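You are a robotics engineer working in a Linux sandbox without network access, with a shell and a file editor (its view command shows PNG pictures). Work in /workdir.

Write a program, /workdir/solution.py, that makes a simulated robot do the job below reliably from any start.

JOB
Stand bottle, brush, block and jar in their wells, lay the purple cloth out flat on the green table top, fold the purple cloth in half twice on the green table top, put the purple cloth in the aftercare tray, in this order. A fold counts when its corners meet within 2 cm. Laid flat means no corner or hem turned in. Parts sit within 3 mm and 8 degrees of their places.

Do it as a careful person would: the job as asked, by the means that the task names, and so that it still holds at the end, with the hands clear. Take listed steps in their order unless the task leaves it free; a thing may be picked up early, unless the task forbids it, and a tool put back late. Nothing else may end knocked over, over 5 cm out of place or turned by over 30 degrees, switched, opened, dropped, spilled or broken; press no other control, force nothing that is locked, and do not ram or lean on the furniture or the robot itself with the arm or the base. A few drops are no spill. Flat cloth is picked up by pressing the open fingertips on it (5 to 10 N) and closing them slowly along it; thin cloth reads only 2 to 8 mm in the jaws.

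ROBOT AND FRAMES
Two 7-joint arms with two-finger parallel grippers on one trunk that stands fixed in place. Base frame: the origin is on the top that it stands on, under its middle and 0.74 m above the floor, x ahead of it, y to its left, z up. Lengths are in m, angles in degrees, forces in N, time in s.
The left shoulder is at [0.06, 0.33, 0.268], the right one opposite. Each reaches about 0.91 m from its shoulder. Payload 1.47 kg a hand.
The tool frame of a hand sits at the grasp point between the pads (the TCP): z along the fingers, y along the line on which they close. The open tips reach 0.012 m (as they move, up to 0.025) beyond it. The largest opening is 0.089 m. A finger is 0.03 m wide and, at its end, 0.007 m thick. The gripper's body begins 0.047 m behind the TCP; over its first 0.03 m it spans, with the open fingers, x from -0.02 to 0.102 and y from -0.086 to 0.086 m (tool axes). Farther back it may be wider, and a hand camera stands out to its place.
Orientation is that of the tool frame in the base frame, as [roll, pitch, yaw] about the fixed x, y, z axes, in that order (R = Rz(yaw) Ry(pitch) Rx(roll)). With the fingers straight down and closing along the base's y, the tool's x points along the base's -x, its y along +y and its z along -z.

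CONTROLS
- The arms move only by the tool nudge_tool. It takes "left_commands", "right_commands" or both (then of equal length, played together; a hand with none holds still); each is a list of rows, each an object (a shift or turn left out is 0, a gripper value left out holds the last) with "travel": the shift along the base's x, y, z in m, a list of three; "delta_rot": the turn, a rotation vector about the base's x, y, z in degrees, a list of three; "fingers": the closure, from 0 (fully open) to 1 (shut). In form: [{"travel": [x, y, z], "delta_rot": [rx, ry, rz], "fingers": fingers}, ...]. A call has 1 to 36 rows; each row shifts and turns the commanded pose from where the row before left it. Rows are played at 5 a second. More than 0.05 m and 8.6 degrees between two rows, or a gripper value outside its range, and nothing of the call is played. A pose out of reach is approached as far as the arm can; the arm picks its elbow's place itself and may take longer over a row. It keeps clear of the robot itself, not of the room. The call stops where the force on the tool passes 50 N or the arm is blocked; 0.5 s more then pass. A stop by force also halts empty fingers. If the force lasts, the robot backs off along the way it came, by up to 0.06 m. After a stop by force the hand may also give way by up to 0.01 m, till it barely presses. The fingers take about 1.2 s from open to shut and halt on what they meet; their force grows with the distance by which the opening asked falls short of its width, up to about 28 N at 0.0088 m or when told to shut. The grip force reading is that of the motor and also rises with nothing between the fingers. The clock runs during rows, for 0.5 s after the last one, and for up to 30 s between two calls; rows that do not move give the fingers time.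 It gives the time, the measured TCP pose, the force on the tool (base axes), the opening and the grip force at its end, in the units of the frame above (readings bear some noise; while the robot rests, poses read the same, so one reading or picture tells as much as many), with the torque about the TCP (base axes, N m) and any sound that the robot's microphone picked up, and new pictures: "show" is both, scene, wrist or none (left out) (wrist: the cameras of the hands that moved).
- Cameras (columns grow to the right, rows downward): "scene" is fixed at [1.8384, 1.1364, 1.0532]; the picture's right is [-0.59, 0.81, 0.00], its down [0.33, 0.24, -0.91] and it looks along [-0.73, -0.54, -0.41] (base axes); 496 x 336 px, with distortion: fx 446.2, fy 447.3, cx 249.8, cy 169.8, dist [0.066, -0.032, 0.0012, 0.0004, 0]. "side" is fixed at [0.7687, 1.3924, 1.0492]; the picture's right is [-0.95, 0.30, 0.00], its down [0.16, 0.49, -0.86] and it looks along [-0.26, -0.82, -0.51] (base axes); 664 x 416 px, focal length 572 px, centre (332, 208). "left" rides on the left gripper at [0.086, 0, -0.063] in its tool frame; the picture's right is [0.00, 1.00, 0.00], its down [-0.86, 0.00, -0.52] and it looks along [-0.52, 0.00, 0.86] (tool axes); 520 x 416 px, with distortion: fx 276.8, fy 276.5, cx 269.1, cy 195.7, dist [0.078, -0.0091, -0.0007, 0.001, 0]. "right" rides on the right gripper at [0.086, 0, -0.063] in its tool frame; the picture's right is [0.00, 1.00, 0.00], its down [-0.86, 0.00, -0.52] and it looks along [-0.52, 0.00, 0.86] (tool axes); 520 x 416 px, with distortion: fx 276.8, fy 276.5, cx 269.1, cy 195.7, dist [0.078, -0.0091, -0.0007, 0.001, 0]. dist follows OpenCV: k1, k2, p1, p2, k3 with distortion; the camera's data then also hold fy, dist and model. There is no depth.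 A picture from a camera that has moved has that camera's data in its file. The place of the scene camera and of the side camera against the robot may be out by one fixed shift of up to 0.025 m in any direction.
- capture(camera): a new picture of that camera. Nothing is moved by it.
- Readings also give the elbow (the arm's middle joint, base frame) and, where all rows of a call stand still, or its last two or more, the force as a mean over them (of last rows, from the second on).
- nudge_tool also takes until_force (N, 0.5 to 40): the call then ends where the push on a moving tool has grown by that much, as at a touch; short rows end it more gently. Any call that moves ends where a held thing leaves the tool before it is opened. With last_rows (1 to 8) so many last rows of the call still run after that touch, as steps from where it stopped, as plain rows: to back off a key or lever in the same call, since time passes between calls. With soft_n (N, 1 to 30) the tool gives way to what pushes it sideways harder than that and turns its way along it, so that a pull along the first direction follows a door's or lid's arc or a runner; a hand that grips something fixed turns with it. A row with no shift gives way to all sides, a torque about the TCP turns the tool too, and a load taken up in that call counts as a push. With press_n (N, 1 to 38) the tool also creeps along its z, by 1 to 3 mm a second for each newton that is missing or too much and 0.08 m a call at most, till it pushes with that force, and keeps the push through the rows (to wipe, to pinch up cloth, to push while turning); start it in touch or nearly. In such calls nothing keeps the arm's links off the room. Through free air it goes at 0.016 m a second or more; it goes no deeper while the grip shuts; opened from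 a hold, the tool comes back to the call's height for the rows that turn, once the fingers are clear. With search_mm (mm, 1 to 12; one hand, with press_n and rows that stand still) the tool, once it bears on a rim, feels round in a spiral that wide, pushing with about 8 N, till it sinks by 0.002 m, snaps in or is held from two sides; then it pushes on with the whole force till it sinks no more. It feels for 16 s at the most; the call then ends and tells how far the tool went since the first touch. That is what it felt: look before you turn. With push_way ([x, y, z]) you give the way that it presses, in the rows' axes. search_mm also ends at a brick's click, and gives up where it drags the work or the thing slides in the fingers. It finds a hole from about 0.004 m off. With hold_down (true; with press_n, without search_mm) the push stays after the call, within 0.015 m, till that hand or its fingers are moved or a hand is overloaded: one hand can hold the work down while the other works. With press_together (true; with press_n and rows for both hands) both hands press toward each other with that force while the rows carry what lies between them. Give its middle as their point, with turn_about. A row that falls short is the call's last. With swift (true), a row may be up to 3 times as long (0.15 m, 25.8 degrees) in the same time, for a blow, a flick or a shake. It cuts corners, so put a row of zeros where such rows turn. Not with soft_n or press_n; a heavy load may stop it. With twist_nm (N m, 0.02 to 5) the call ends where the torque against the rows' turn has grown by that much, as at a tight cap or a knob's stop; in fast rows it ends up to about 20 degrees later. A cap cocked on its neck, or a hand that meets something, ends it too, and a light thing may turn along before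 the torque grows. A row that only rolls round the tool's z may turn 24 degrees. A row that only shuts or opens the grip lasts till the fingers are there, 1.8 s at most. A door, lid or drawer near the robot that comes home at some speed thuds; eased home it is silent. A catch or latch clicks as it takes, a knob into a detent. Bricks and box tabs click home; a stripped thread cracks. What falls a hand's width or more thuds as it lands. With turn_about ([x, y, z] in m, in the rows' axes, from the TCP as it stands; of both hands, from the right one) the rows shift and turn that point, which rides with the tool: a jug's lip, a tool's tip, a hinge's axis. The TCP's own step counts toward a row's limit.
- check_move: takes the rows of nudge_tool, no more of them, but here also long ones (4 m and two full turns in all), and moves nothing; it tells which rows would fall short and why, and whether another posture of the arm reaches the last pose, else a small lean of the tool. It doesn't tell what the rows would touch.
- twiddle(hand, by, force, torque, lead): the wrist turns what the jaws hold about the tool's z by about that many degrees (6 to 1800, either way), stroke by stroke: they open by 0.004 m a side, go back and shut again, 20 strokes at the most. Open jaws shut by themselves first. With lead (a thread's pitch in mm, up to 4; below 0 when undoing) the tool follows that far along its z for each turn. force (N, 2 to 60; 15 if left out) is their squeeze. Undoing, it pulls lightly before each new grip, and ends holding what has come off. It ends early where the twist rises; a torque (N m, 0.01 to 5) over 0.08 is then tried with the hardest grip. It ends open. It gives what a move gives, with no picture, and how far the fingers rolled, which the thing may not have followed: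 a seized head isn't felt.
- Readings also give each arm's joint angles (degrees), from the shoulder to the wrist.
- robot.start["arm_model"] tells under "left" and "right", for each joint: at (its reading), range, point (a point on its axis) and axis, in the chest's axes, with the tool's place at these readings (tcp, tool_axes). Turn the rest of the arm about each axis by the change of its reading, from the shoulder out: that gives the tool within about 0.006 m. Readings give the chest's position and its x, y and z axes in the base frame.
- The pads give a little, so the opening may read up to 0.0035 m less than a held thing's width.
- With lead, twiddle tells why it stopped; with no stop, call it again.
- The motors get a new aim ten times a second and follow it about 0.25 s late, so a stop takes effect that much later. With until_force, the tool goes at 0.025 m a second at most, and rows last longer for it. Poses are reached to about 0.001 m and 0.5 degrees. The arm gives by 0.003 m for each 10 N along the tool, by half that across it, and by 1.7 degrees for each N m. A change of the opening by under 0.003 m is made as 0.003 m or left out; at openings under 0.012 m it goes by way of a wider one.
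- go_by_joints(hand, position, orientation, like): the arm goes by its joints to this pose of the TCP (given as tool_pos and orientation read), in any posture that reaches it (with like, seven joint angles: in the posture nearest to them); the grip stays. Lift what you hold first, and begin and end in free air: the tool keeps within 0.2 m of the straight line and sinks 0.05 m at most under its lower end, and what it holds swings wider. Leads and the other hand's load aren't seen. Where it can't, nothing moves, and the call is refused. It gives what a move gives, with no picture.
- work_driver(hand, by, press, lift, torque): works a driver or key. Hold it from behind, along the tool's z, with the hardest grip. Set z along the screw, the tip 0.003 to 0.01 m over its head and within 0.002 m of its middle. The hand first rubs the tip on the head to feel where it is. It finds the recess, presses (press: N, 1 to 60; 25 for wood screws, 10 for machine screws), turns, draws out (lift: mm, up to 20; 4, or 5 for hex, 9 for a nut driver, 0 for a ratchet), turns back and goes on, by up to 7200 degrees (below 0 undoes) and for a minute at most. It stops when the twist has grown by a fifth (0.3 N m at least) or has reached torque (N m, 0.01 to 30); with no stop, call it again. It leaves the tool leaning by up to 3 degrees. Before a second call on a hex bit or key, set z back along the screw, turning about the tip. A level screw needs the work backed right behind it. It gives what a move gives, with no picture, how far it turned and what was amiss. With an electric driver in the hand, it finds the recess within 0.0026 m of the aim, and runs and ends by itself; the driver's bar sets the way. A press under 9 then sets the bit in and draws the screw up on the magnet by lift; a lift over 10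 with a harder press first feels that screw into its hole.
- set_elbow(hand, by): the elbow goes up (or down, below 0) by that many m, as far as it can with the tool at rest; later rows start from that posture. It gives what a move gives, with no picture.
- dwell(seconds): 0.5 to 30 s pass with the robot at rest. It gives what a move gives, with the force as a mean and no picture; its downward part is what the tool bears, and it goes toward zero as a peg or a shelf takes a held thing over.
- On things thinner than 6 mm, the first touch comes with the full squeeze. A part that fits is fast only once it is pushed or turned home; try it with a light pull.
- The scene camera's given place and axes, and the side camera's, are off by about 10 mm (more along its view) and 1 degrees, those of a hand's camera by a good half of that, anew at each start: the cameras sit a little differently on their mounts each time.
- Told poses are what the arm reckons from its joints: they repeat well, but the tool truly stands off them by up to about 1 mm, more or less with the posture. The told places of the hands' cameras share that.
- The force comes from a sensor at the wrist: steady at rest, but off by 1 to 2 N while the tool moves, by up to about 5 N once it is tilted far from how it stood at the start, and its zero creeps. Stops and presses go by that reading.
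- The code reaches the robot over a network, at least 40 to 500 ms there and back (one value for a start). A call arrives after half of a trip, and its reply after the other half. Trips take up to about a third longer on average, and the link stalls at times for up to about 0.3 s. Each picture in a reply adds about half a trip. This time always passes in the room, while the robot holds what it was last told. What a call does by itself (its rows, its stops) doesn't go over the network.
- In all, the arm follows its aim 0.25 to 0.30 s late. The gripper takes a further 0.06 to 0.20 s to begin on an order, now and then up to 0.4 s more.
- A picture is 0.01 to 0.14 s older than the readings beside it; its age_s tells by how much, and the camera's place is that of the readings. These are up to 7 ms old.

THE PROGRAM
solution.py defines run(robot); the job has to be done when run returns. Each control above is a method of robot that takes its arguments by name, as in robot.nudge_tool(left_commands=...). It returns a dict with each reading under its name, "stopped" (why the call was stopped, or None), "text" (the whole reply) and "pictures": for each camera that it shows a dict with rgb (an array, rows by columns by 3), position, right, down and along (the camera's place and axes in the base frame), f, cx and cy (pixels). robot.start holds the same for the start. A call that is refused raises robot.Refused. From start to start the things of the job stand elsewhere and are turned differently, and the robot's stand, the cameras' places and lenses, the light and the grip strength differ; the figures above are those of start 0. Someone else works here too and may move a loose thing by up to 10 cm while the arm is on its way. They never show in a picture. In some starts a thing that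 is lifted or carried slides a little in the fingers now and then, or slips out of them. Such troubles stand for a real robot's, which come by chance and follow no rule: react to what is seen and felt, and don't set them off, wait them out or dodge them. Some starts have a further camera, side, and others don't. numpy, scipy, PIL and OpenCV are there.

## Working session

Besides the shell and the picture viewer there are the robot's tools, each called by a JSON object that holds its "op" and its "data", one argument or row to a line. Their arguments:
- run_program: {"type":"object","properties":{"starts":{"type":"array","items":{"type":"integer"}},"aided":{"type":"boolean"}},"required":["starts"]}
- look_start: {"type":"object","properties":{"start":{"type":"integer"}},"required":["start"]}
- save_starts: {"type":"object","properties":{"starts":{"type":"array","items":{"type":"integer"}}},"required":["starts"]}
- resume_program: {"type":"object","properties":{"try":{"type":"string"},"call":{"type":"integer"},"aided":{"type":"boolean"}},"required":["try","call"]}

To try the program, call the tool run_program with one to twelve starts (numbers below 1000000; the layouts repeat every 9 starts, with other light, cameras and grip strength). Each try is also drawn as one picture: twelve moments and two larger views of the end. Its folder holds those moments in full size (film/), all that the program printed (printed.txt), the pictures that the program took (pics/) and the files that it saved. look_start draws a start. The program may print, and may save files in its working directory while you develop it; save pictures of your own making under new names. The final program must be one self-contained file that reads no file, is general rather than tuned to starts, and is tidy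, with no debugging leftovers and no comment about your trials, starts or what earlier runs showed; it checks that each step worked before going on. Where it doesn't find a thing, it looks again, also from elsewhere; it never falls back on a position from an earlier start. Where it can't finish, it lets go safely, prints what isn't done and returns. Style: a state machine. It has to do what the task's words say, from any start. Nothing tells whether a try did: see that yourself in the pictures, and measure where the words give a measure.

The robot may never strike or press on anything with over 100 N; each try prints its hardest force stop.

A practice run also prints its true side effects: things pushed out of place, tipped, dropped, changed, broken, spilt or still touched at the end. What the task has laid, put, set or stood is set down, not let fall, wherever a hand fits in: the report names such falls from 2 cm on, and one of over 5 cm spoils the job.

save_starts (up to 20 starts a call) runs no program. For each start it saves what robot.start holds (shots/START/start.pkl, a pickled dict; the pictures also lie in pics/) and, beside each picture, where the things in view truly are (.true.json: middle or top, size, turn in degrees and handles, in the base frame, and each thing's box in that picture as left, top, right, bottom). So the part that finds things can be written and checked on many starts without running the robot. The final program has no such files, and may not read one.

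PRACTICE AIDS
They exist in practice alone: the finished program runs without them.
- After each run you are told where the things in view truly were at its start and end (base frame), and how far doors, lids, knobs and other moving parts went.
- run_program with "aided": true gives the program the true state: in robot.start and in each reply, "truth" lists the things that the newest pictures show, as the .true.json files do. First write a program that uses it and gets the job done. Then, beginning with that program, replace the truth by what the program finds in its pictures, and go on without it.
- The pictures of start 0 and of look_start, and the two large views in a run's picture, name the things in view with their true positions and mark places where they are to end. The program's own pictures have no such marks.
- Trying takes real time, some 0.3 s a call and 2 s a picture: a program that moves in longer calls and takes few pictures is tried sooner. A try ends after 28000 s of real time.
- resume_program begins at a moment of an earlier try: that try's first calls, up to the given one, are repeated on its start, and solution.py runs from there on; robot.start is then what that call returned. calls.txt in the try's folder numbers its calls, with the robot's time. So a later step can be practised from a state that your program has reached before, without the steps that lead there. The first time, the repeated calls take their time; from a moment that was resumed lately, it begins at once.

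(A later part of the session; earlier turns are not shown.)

View /workdir/tmp/m1.png

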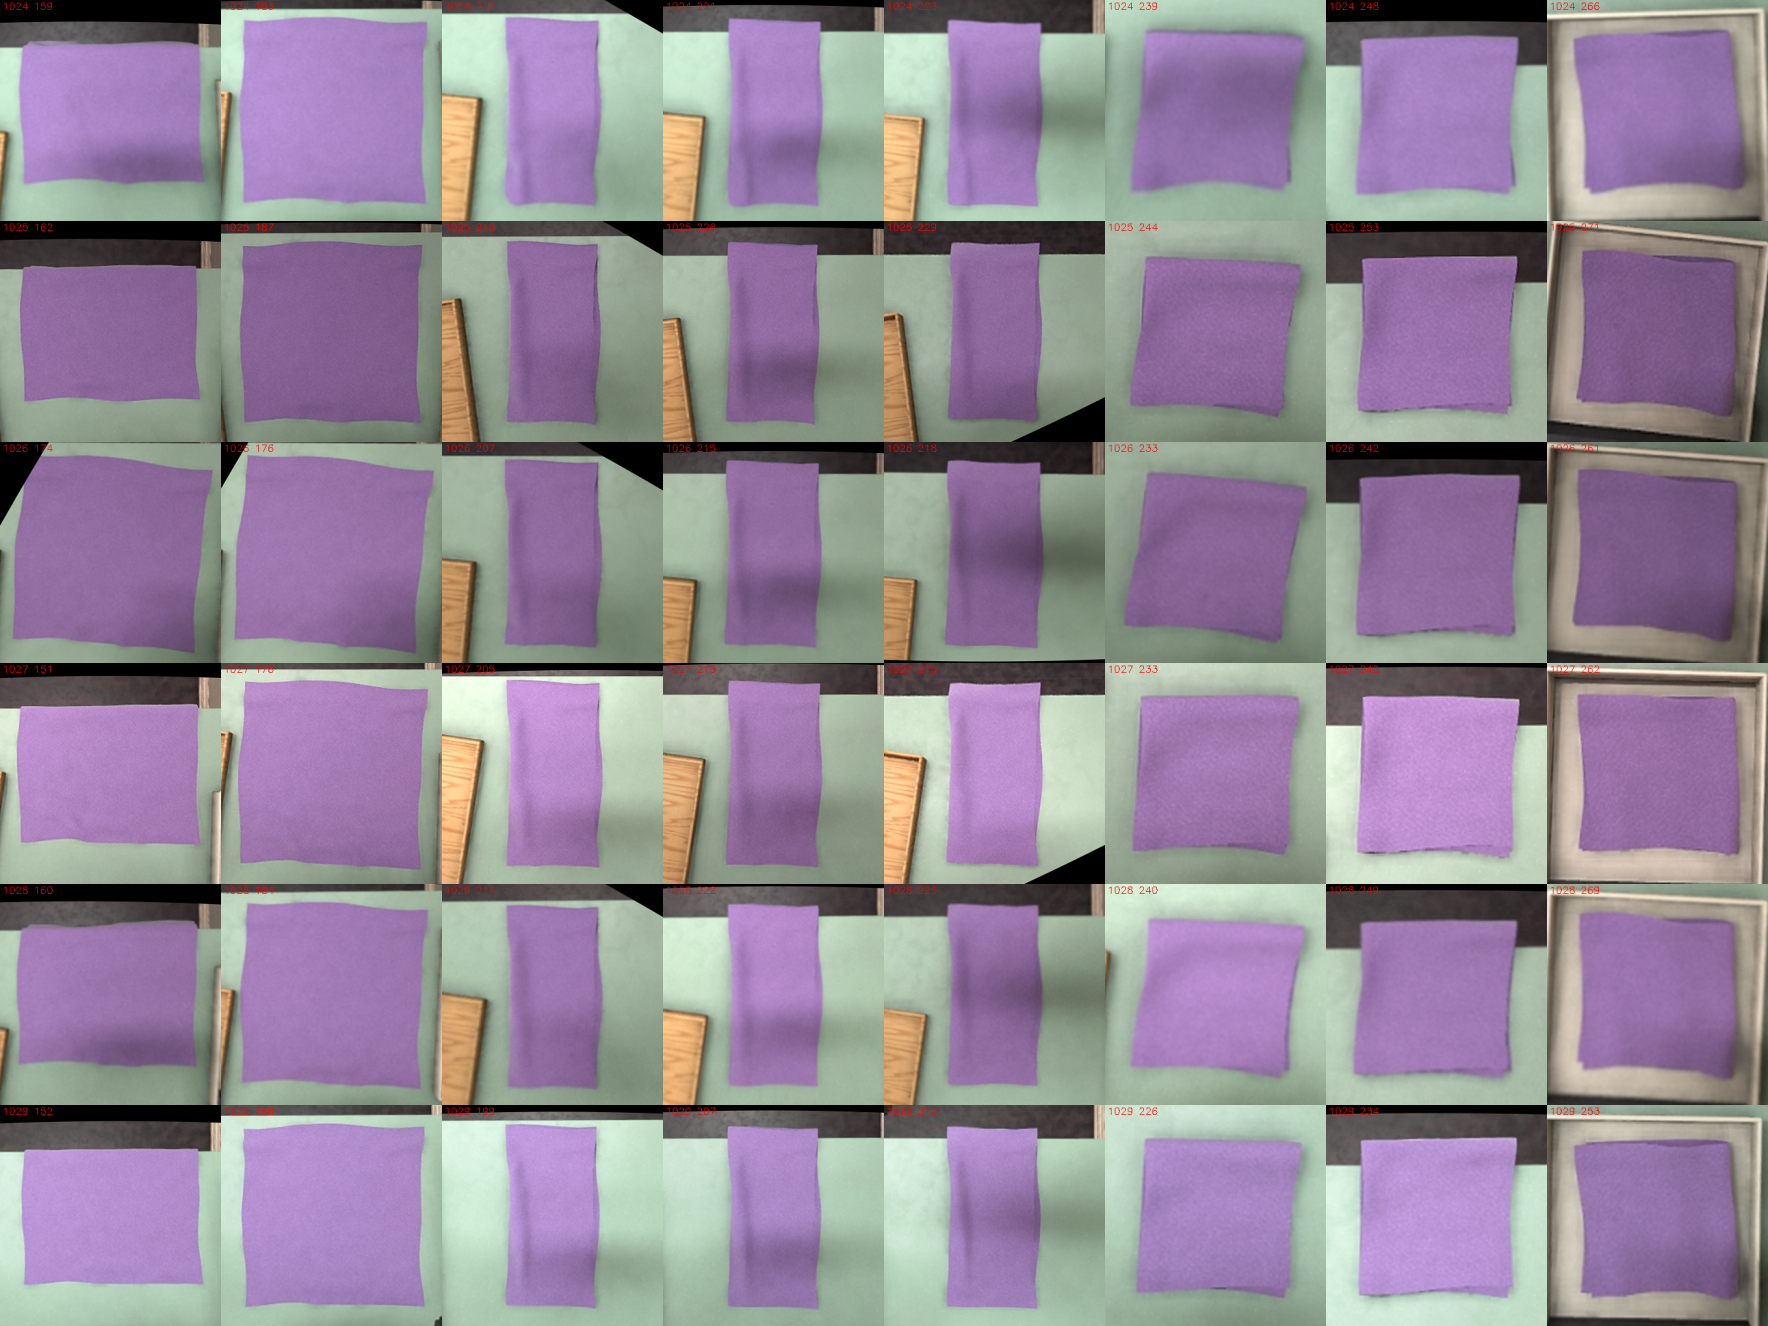

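View /workdir/tmp/m2.png

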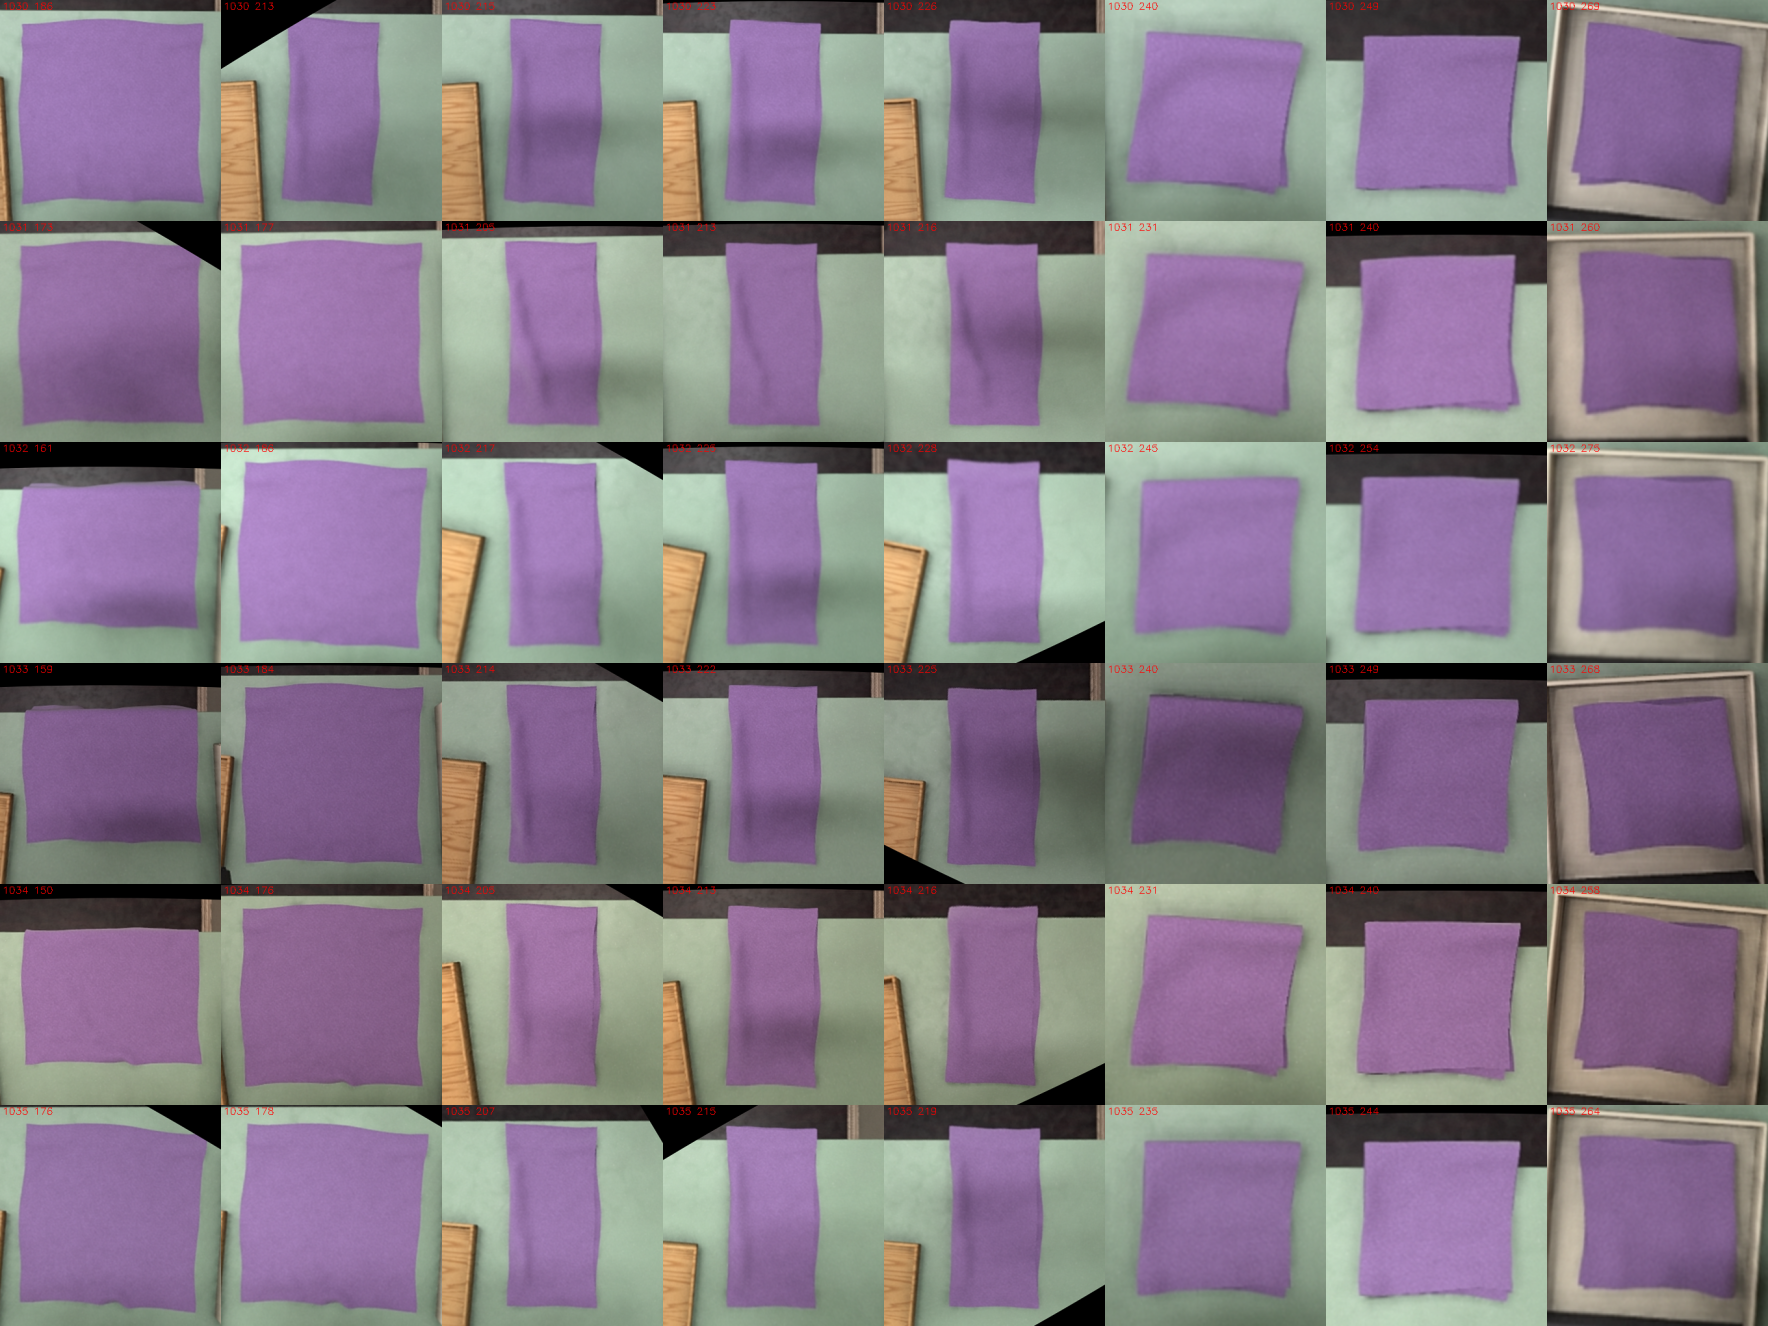

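{"op": "run_program", "data": {
  "starts": [20471,31888,47025,58313,60206,73450,81942,92677,104239,215566,333341,478903]
}}

```text
start 20471: the program ran to its end; ended at 466 s after 219 calls; force stops 0; side effects: none; picture: runs/137_start20471/film.png
truly, at the start (base frame, m): aftercare tray middle [0.379, -0.384, 0.014], turned 90.0 degrees; chain wash bottle middle [0.257, -0.12, 0.04], turned 106.0 degrees; chain brush middle [0.313, -0.132, 0.038], turned 110.0 degrees; buffing block middle [0.405, -0.221, 0.03], turned 89.0 degrees; polish jar middle [0.464, -0.135, 0.021], turned 109.0 degrees; purple cloth middle [0.341, 0.23, 0.014], its own corners [[0.463, 0.172, 0.006], [0.462, 0.318, 0.006], [0.196, 0.299, 0.008], [0.204, 0.143, 0.007]], 60% lying open; green table top top [0.185, -0.072, 0.0], turned -90.0 degrees; aftercare tray top [0.411, -0.384, 0.004], turned -90.0 degrees; wooden tray middle [0.338, 0.216, 0.009], turned 93.0 degrees
truly, at the end (base frame, m): aftercare tray middle [0.38, -0.384, 0.014], turned 90.0 degrees; chain wash bottle middle [0.287, -0.451, 0.044], turned 106.0 degrees; chain brush middle [0.288, -0.409, 0.042], turned 110.0 degrees; buffing block middle [0.287, -0.371, 0.034], turned 90.0 degrees; polish jar middle [0.288, -0.323, 0.025], turned 108.0 degrees; purple cloth middle [0.416, -0.383, 0.008], its own corners [[0.344, -0.319, 0.007], [0.351, -0.314, 0.008], [0.349, -0.321, 0.01], [0.349, -0.321, 0.005]], 27% lying open; green table top top [0.185, -0.072, 0.0], turned -90.0 degrees; aftercare tray top [0.412, -0.384, 0.004], turned -90.0 degrees; wooden tray middle [0.338, 0.216, 0.009], turned 93.0 degrees; battery pack middle [0.27, 0.468, 0.025], turned 90.0 degrees;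 red lead middle [0.385, 0.538, 0.003]; yellow lead middle [0.465, 0.538, 0.003]; lens stand middle [0.269, 0.57, 0.055], turned 90.0 degrees
The job is done.

start 31888: the program ran to its end; ended at 540 s after 225 calls; force stops 0; side effects: none; picture: runs/137_start31888/film.png
truly, at the start (base frame, m): aftercare tray middle [0.288, -0.376, 0.014], turned 89.0 degrees; chain wash bottle middle [0.164, -0.109, 0.04], turned 126.0 degrees; chain brush middle [0.238, -0.128, 0.038], turned 94.0 degrees; buffing block middle [0.415, -0.167, 0.03], turned 61.0 degrees; polish jar middle [0.486, -0.286, 0.021], turned 66.0 degrees; purple cloth middle [0.341, 0.232, 0.012], its own corners [[0.458, 0.135, 0.026], [0.464, 0.327, 0.003], [0.195, 0.302, 0.001], [0.205, 0.142, 0.007]], 63% lying open; green table top top [0.185, -0.073, 0.0], turned -90.0 degrees; aftercare tray top [0.32, -0.376, 0.004], turned -91.0 degrees; wooden tray middle [0.299, 0.153, 0.009], turned 81.0 degrees
truly, at the end (base frame, m): aftercare tray middle [0.286, -0.377, 0.014], turned 88.0 degrees; chain wash bottle middle [0.192, -0.442, 0.044], turned 125.0 degrees; chain brush middle [0.193, -0.4, 0.042], turned 72.0 degrees; buffing block middle [0.195, -0.362, 0.034], turned 88.0 degrees; polish jar middle [0.197, -0.314, 0.025], turned 66.0 degrees; purple cloth middle [0.323, -0.385, 0.008], its own corners [[0.249, -0.324, 0.008], [0.257, -0.319, 0.01], [0.255, -0.326, 0.011], [0.255, -0.324, 0.005]], 28% lying open; green table top top [0.185, -0.073, 0.0], turned -90.0 degrees; aftercare tray top [0.318, -0.378, 0.004], turned -92.0 degrees; wooden tray middle [0.299, 0.153, 0.009], turned 81.0 degrees; battery pack middle [0.27, 0.468, 0.025],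 turned 90.0 degrees; red lead middle [0.385, 0.538, 0.003]; yellow lead middle [0.465, 0.538, 0.003]; lens stand middle [0.269, 0.57, 0.055], turned 90.0 degrees
The job is done.

start 47025: the program ran to its end; ended at 570 s after 226 calls; force stops 0; side effects: none; picture: runs/137_start47025/film.png
truly, at the start (base frame, m): aftercare tray middle [0.339, -0.394, 0.014], turned 86.0 degrees; chain wash bottle middle [0.187, -0.213, 0.04], turned 103.0 degrees; chain brush middle [0.267, -0.153, 0.038], turned 98.0 degrees; buffing block middle [0.357, -0.254, 0.03], turned 100.0 degrees; polish jar middle [0.466, -0.194, 0.021], turned 91.0 degrees; purple cloth middle [0.341, 0.231, 0.013], its own corners [[0.457, 0.168, 0.001], [0.467, 0.327, 0.003], [0.196, 0.3, 0.001], [0.206, 0.143, 0.007]], 62% lying open; green table top top [0.185, -0.073, 0.0], turned -90.0 degrees; aftercare tray top [0.371, -0.396, 0.004], turned -94.0 degrees; wooden tray middle [0.228, 0.145, 0.009], turned 85.0 degrees
truly, at the end (base frame, m): aftercare tray middle [0.332, -0.393, 0.014], turned 83.0 degrees; chain wash bottle middle [0.232, -0.449, 0.044], turned 100.0 degrees; chain brush middle [0.238, -0.407, 0.042], turned 75.0 degrees; buffing block middle [0.242, -0.371, 0.034], turned 83.0 degrees; polish jar middle [0.248, -0.322, 0.025], turned 85.0 degrees; purple cloth middle [0.367, -0.398, 0.008], its own corners [[0.304, -0.327, 0.007], [0.311, -0.32, 0.009], [0.308, -0.329, 0.01], [0.308, -0.328, 0.005]], 27% lying open; green table top top [0.185, -0.073, 0.0], turned -90.0 degrees; aftercare tray top [0.364, -0.397, 0.004], turned -97.0 degrees; wooden tray middle [0.228, 0.145, 0.009], turned 85.0 degrees; battery pack middle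 [0.27, 0.468, 0.025], turned 90.0 degrees; red lead middle [0.385, 0.538, 0.003]; yellow lead middle [0.465, 0.538, 0.003]; lens stand middle [0.269, 0.57, 0.055], turned 90.0 degrees
The job is done.

start 58313: the program ran to its end; ended at 477 s after 219 calls; force stops 0; side effects: none; picture: runs/137_start58313/film.png
truly, at the start (base frame, m): aftercare tray middle [0.357, -0.382, 0.014], turned 88.0 degrees; chain wash bottle middle [0.359, -0.16, 0.04], turned 76.0 degrees; chain brush middle [0.26, -0.176, 0.038], turned 77.0 degrees; buffing block middle [0.353, -0.112, 0.03], turned 113.0 degrees; polish jar middle [0.442, -0.112, 0.021], turned 86.0 degrees; purple cloth middle [0.341, 0.232, 0.013], its own corners [[0.453, 0.169, 0.001], [0.467, 0.329, 0.003], [0.196, 0.301, 0.001], [0.205, 0.143, 0.007]], 61% lying open; green table top top [0.185, -0.073, 0.0], turned -90.0 degrees; aftercare tray top [0.389, -0.383, 0.004], turned -92.0 degrees; wooden tray middle [0.245, 0.144, 0.009], turned 82.0 degrees
truly, at the end (base frame, m): aftercare tray middle [0.355, -0.393, 0.014], turned 85.0 degrees; chain wash bottle middle [0.259, -0.453, 0.044], turned 74.0 degrees; chain brush middle [0.261, -0.412, 0.042], turned 75.0 degrees; buffing block middle [0.264, -0.373, 0.034], turned 86.0 degrees; polish jar middle [0.269, -0.325, 0.025], turned 85.0 degrees; purple cloth middle [0.393, -0.391, 0.008], its own corners [[0.325, -0.328, 0.007], [0.329, -0.32, 0.009], [0.325, -0.329, 0.01], [0.329, -0.327, 0.005]], 27% lying open; green table top top [0.185, -0.073, 0.0], turned -90.0 degrees; aftercare tray top [0.387, -0.396, 0.004], turned -95.0 degrees; wooden tray middle [0.245, 0.144, 0.009], turned 82.0 degrees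; battery pack middle [0.27, 0.468, 0.025], turned 90.0 degrees; red lead middle [0.385, 0.538, 0.003]; yellow lead middle [0.465, 0.538, 0.003]; lens stand middle [0.269, 0.57, 0.055], turned 90.0 degrees
The job is done.

start 60206: the program ran to its end; ended at 478 s after 216 calls; force stops 0; side effects: none; picture: runs/137_start60206/film.png
truly, at the start (base frame, m): aftercare tray middle [0.379, -0.384, 0.014], turned 90.0 degrees; chain wash bottle middle [0.257, -0.12, 0.04], turned 106.0 degrees; chain brush middle [0.313, -0.132, 0.038], turned 110.0 degrees; buffing block middle [0.405, -0.221, 0.03], turned 89.0 degrees; polish jar middle [0.464, -0.135, 0.021], turned 109.0 degrees; purple cloth middle [0.341, 0.23, 0.014], its own corners [[0.463, 0.172, 0.006], [0.462, 0.318, 0.006], [0.196, 0.299, 0.008], [0.204, 0.143, 0.007]], 60% lying open; green table top top [0.185, -0.073, 0.0], turned -90.0 degrees; aftercare tray top [0.411, -0.384, 0.004], turned -90.0 degrees; wooden tray middle [0.338, 0.216, 0.009], turned 93.0 degrees
truly, at the end (base frame, m): aftercare tray middle [0.379, -0.383, 0.014], turned 90.0 degrees; chain wash bottle middle [0.286, -0.45, 0.044], turned 106.0 degrees; chain brush middle [0.287, -0.408, 0.042], turned 110.0 degrees; buffing block middle [0.287, -0.371, 0.034], turned 89.0 degrees; polish jar middle [0.288, -0.322, 0.025], turned 109.0 degrees; purple cloth middle [0.415, -0.384, 0.008], its own corners [[0.344, -0.323, 0.007], [0.348, -0.315, 0.009], [0.346, -0.325, 0.011], [0.349, -0.323, 0.005]], 27% lying open; green table top top [0.185, -0.073, 0.0], turned -90.0 degrees; aftercare tray top [0.411, -0.384, 0.004], turned -90.0 degrees; wooden tray middle [0.339, 0.216, 0.009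], turned 93.0 degrees; battery pack middle [0.27, 0.468, 0.025], turned 90.0 degrees; red lead middle [0.385, 0.538, 0.003]; yellow lead middle [0.465, 0.538, 0.003]; lens stand middle [0.269, 0.57, 0.055], turned 90.0 degrees
The job is done.

start 73450: the program ran to its end; ended at 643 s after 283 calls; force stops 0; side effects: none; picture: runs/137_start73450/film.png
truly, at the start (base frame, m): aftercare tray middle [0.288, -0.376, 0.014], turned 89.0 degrees; chain wash bottle middle [0.164, -0.109, 0.04], turned 126.0 degrees; chain brush middle [0.238, -0.128, 0.038], turned 94.0 degrees; buffing block middle [0.415, -0.167, 0.03], turned 61.0 degrees; polish jar middle [0.486, -0.286, 0.021], turned 66.0 degrees; purple cloth middle [0.341, 0.232, 0.012], its own corners [[0.458, 0.135, 0.026], [0.464, 0.327, 0.003], [0.195, 0.302, 0.001], [0.205, 0.142, 0.007]], 63% lying open; green table top top [0.185, -0.073, 0.0], turned -90.0 degrees; aftercare tray top [0.32, -0.376, 0.004], turned -91.0 degrees; wooden tray middle [0.299, 0.153, 0.009], turned 81.0 degrees
truly, at the end (base frame, m): aftercare tray middle [0.289, -0.375, 0.014], turned 90.0 degrees; chain wash bottle middle [0.197, -0.442, 0.044], turned 132.0 degrees; chain brush middle [0.197, -0.4, 0.042], turned 74.0 degrees; buffing block middle [0.197, -0.363, 0.034], turned 90.0 degrees; polish jar middle [0.198, -0.313, 0.025], turned 66.0 degrees; purple cloth middle [0.327, -0.389, 0.008], its own corners [[0.259, -0.325, 0.005], [0.256, -0.327, 0.005], [0.259, -0.319, 0.009], [0.26, -0.333, 0.013]], 27% lying open; green table top top [0.185, -0.073, 0.0], turned -90.0 degrees; aftercare tray top [0.321, -0.376, 0.004], turned -90.0 degrees; wooden tray middle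 [0.299, 0.153, 0.009], turned 81.0 degrees; battery pack middle [0.27, 0.468, 0.025], turned 90.0 degrees; red lead middle [0.385, 0.538, 0.003]; yellow lead middle [0.465, 0.538, 0.003]; lens stand middle [0.269, 0.57, 0.055], turned 90.0 degrees
The job is done.

start 81942: the program ran to its end; ended at 541 s after 232 calls; force stops 0; side effects: none; picture: runs/137_start81942/film.png
truly, at the start (base frame, m): aftercare tray middle [0.378, -0.396, 0.014], turned 88.0 degrees; chain wash bottle middle [0.306, -0.148, 0.04], turned 52.0 degrees; chain brush middle [0.245, -0.127, 0.038], turned 65.0 degrees; buffing block middle [0.349, -0.235, 0.03], turned 117.0 degrees; polish jar middle [0.416, -0.135, 0.021], turned 98.0 degrees; purple cloth middle [0.341, 0.235, 0.011], its own corners [[0.455, 0.157, 0.001], [0.467, 0.328, 0.003], [0.196, 0.299, 0.001], [0.208, 0.145, 0.006]], 61% lying open; green table top top [0.185, -0.072, 0.0], turned -90.0 degrees; aftercare tray top [0.41, -0.398, 0.004], turned -92.0 degrees; wooden tray middle [0.277, 0.115, 0.009], turned 70.0 degrees
truly, at the end (base frame, m): aftercare tray middle [0.378, -0.397, 0.014], turned 86.0 degrees; chain wash bottle middle [0.282, -0.459, 0.044], turned 50.0 degrees; chain brush middle [0.284, -0.416, 0.042], turned 44.0 degrees; buffing block middle [0.286, -0.379, 0.034], turned 85.0 degrees; polish jar middle [0.29, -0.331, 0.025], turned 95.0 degrees; purple cloth middle [0.411, -0.407, 0.008], its own corners [[0.343, -0.341, 0.007], [0.349, -0.335, 0.009], [0.346, -0.344, 0.01], [0.346, -0.34, 0.005]], 27% lying open; green table top top [0.185, -0.072, 0.0], turned -90.0 degrees; aftercare tray top [0.41, -0.399, 0.004], turned -94.0 degrees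; wooden tray middle [0.282, 0.151, 0.009], turned 79.0 degrees; battery pack middle [0.27, 0.468, 0.025], turned 90.0 degrees; red lead middle [0.385, 0.538, 0.003]; yellow lead middle [0.465, 0.538, 0.003]; lens stand middle [0.269, 0.57, 0.055], turned 90.0 degrees
The job is done.

start 92677: the program ran to its end; ended at 502 s after 216 calls; force stops 0; side effects: none; picture: runs/137_start92677/film.png
truly, at the start (base frame, m): aftercare tray middle [0.339, -0.39, 0.014], turned 84.0 degrees; chain wash bottle middle [0.207, -0.148, 0.04], turned 53.0 degrees; chain brush middle [0.245, -0.201, 0.038], turned 113.0 degrees; buffing block middle [0.321, -0.172, 0.03], turned 81.0 degrees; polish jar middle [0.432, -0.148, 0.021], turned 116.0 degrees; purple cloth middle [0.341, 0.232, 0.013], its own corners [[0.452, 0.19, 0.009], [0.468, 0.327, 0.003], [0.196, 0.3, 0.001], [0.204, 0.144, 0.007]], 61% lying open; green table top top [0.185, -0.072, 0.0], turned -90.0 degrees; aftercare tray top [0.371, -0.393, 0.004], turned -96.0 degrees; wooden tray middle [0.271, 0.138, 0.009], turned 94.0 degrees
truly, at the end (base frame, m): aftercare tray middle [0.339, -0.393, 0.014], turned 83.0 degrees; chain wash bottle middle [0.239, -0.449, 0.044], turned 49.0 degrees; chain brush middle [0.244, -0.407, 0.042], turned 69.0 degrees; buffing block middle [0.249, -0.37, 0.034], turned 83.0 degrees; polish jar middle [0.254, -0.321, 0.025], turned 116.0 degrees; purple cloth middle [0.372, -0.401, 0.008], its own corners [[0.306, -0.329, 0.007], [0.316, -0.325, 0.01], [0.312, -0.334, 0.01], [0.311, -0.331, 0.005]], 28% lying open; green table top top [0.185, -0.072, 0.0], turned -90.0 degrees; aftercare tray top [0.37, -0.396, 0.004], turned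 -97.0 degrees; wooden tray middle [0.271, 0.138, 0.009], turned 94.0 degrees; battery pack middle [0.27, 0.468, 0.025], turned 90.0 degrees; red lead middle [0.385, 0.538, 0.003]; yellow lead middle [0.465, 0.538, 0.003]; lens stand middle [0.269, 0.57, 0.055], turned 90.0 degrees
The job is done.

start 104239: the program ran to its end; ended at 590 s after 222 calls; force stops 0; side effects: none; picture: runs/137_start104239/film.png
truly, at the start (base frame, m): aftercare tray middle [0.288, -0.376, 0.014], turned 89.0 degrees; chain wash bottle middle [0.164, -0.109, 0.04], turned 126.0 degrees; chain brush middle [0.238, -0.128, 0.038], turned 94.0 degrees; buffing block middle [0.415, -0.167, 0.03], turned 61.0 degrees; polish jar middle [0.486, -0.286, 0.021], turned 66.0 degrees; purple cloth middle [0.341, 0.232, 0.012], its own corners [[0.458, 0.135, 0.026], [0.464, 0.327, 0.003], [0.195, 0.302, 0.001], [0.205, 0.142, 0.007]], 63% lying open; green table top top [0.185, -0.072, 0.0], turned -90.0 degrees; aftercare tray top [0.32, -0.376, 0.004], turned -91.0 degrees; wooden tray middle [0.299, 0.153, 0.009], turned 81.0 degrees
truly, at the end (base frame, m): aftercare tray middle [0.286, -0.382, 0.014], turned 87.0 degrees; chain wash bottle middle [0.191, -0.445, 0.044], turned 124.0 degrees; chain brush middle [0.193, -0.403, 0.042], turned 72.0 degrees; buffing block middle [0.195, -0.366, 0.034], turned 87.0 degrees; polish jar middle [0.197, -0.317, 0.025], turned 64.0 degrees; purple cloth middle [0.323, -0.385, 0.008], its own corners [[0.254, -0.318, 0.007], [0.259, -0.313, 0.009], [0.257, -0.322, 0.01], [0.261, -0.322, 0.005]], 27% lying open; green table top top [0.185, -0.072, 0.0], turned -90.0 degrees; aftercare tray top [0.318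, -0.383, 0.004], turned -93.0 degrees; wooden tray middle [0.299, 0.153, 0.009], turned 81.0 degrees; battery pack middle [0.27, 0.468, 0.025], turned 90.0 degrees; red lead middle [0.385, 0.538, 0.003]; yellow lead middle [0.465, 0.538, 0.003]; lens stand middle [0.269, 0.57, 0.055], turned 90.0 degrees
The job is done.

start 215566: the program ran to its end; ended at 651 s after 251 calls; force stops 0; side effects: none; picture: runs/137_start215566/film.png
truly, at the start (base frame, m): aftercare tray middle [0.372, -0.402, 0.014], turned 93.0 degrees; chain wash bottle middle [0.273, -0.257, 0.04], turned 66.0 degrees; chain brush middle [0.23, -0.166, 0.038], turned 57.0 degrees; buffing block middle [0.356, -0.131, 0.03], turned 54.0 degrees; polish jar middle [0.493, -0.118, 0.021], turned 116.0 degrees; purple cloth middle [0.341, 0.233, 0.011], its own corners [[0.443, 0.186, 0.003], [0.467, 0.327, 0.003], [0.196, 0.299, 0.001], [0.204, 0.145, 0.007]], 61% lying open; green table top top [0.185, -0.073, 0.0], turned -90.0 degrees; aftercare tray top [0.404, -0.4, 0.004], turned -87.0 degrees; wooden tray middle [0.262, 0.129, 0.009], turned 84.0 degrees
truly, at the end (base frame, m): aftercare tray middle [0.372, -0.402, 0.014], turned 93.0 degrees; chain wash bottle middle [0.283, -0.474, 0.044], turned 66.0 degrees; chain brush middle [0.281, -0.432, 0.042], turned 12.0 degrees; buffing block middle [0.28, -0.395, 0.034], turned 93.0 degrees; polish jar middle [0.277, -0.345, 0.025], turned 117.0 degrees; purple cloth middle [0.408, -0.407, 0.008], its own corners [[0.333, -0.348, 0.008], [0.336, -0.343, 0.009], [0.334, -0.352, 0.01], [0.34, -0.349, 0.005]], 27% lying open; green table top top [0.185, -0.073, 0.0], turned -90.0 degrees; aftercare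 tray top [0.404, -0.4, 0.004], turned -87.0 degrees; wooden tray middle [0.262, 0.129, 0.009], turned 84.0 degrees; battery pack middle [0.27, 0.468, 0.025], turned 90.0 degrees; red lead middle [0.385, 0.538, 0.003]; yellow lead middle [0.465, 0.538, 0.003]; lens stand middle [0.269, 0.57, 0.055], turned 90.0 degrees
GRIP_PART: the fingers met something on the way to the jar
The job is done.

start 333341: the program ran to its end; ended at 574 s after 264 calls; force stops 0; side effects: none; picture: runs/137_start333341/film.png
truly, at the start (base frame, m): aftercare tray middle [0.301, -0.399, 0.014], turned 85.0 degrees; chain wash bottle middle [0.176, -0.23, 0.04], turned 62.0 degrees; chain brush middle [0.257, -0.221, 0.038], turned 96.0 degrees; buffing block middle [0.328, -0.251, 0.03], turned 90.0 degrees; polish jar middle [0.472, -0.19, 0.021], turned 129.0 degrees; purple cloth middle [0.341, 0.238, 0.01], its own corners [[0.447, 0.18, 0.001], [0.468, 0.328, 0.003], [0.196, 0.3, 0.001], [0.207, 0.143, 0.007]], 61% lying open; green table top top [0.185, -0.073, 0.0], turned -90.0 degrees; aftercare tray top [0.333, -0.401, 0.004], turned -95.0 degrees; wooden tray middle [0.272, 0.119, 0.009], turned 103.0 degrees
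truly, at the end (base frame, m): aftercare tray middle [0.301, -0.401, 0.014], turned 85.0 degrees; chain wash bottle middle [0.203, -0.46, 0.044], turned 62.0 degrees; chain brush middle [0.207, -0.418, 0.042], turned 57.0 degrees; buffing block middle [0.21, -0.381, 0.034], turned 85.0 degrees; polish jar middle [0.215, -0.332, 0.025], turned 139.0 degrees; purple cloth middle [0.333, -0.409, 0.008], its own corners [[0.265, -0.343, 0.007], [0.273, -0.336, 0.009], [0.27, -0.344, 0.01], [0.269, -0.343, 0.005]], 27% lying open; green table top top [0.185, -0.073, 0.0], turned -90.0 degrees; aftercare tray top [0.333, -0.404, 0.004], turned -95.0 degrees; wooden tray middle [0.272, 0.139, 0.009], turned 98.0 degrees; battery pack middle [0.27, 0.468, 0.025], turned 90.0 degrees; red lead middle [0.385, 0.538, 0.003]; yellow lead middle [0.465, 0.538, 0.003]; lens stand middle [0.269, 0.57, 0.055], turned 90.0 degrees
CARRY_PART: stopped in row 5 (right hand): the held thing left the tool; the commanded pose is now the measured one
CARRY_PART: stopped in row 5 (right hand): the held thing left the tool; the commanded pose is now the measured one
The job is done.

start 478903: the program ran to its end; ended at 543 s after 222 calls; force stops 0; side effects: none; picture: runs/137_start478903/film.png
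truly, at the start (base frame, m): aftercare tray middle [0.339, -0.39, 0.014], turned 84.0 degrees; chain wash bottle middle [0.207, -0.148, 0.04], turned 53.0 degrees; chain brush middle [0.245, -0.201, 0.038], turned 113.0 degrees; buffing block middle [0.321, -0.172, 0.03], turned 81.0 degrees; polish jar middle [0.432, -0.148, 0.021], turned 116.0 degrees; purple cloth middle [0.341, 0.232, 0.013], its own corners [[0.452, 0.19, 0.009], [0.468, 0.327, 0.003], [0.196, 0.3, 0.001], [0.204, 0.144, 0.007]], 61% lying open; green table top top [0.185, -0.072, 0.0], turned -90.0 degrees; aftercare tray top [0.371, -0.393, 0.004], turned -96.0 degrees; wooden tray middle [0.271, 0.138, 0.009], turned 94.0 degrees
truly, at the end (base frame, m): aftercare tray middle [0.336, -0.401, 0.014], turned 81.0 degrees; chain wash bottle middle [0.234, -0.453, 0.044], turned 49.0 degrees; chain brush middle [0.24, -0.411, 0.042], turned 64.0 degrees; buffing block middle [0.246, -0.374, 0.034], turned 80.0 degrees; polish jar middle [0.254, -0.327, 0.025], turned 113.0 degrees; purple cloth middle [0.373, -0.403, 0.008], its own corners [[0.308, -0.334, 0.007], [0.315, -0.327, 0.009], [0.313, -0.337, 0.012], [0.313, -0.335, 0.005]], 27% lying open; green table top top [0.185, -0.072, 0.0], turned -90.0 degrees; aftercare tray top [0.367, -0.406, 0.004], turned -99.0 degrees; wooden tray middle [0.271, 0.138, 0.009], turned 94.0 degrees; battery pack middle [0.27, 0.468, 0.025], turned 90.0 degrees; red lead middle [0.385, 0.538, 0.003]; yellow lead middle [0.465, 0.538, 0.003]; lens stand middle [0.269, 0.57, 0.055], turned 90.0 degrees
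The job is done.
```

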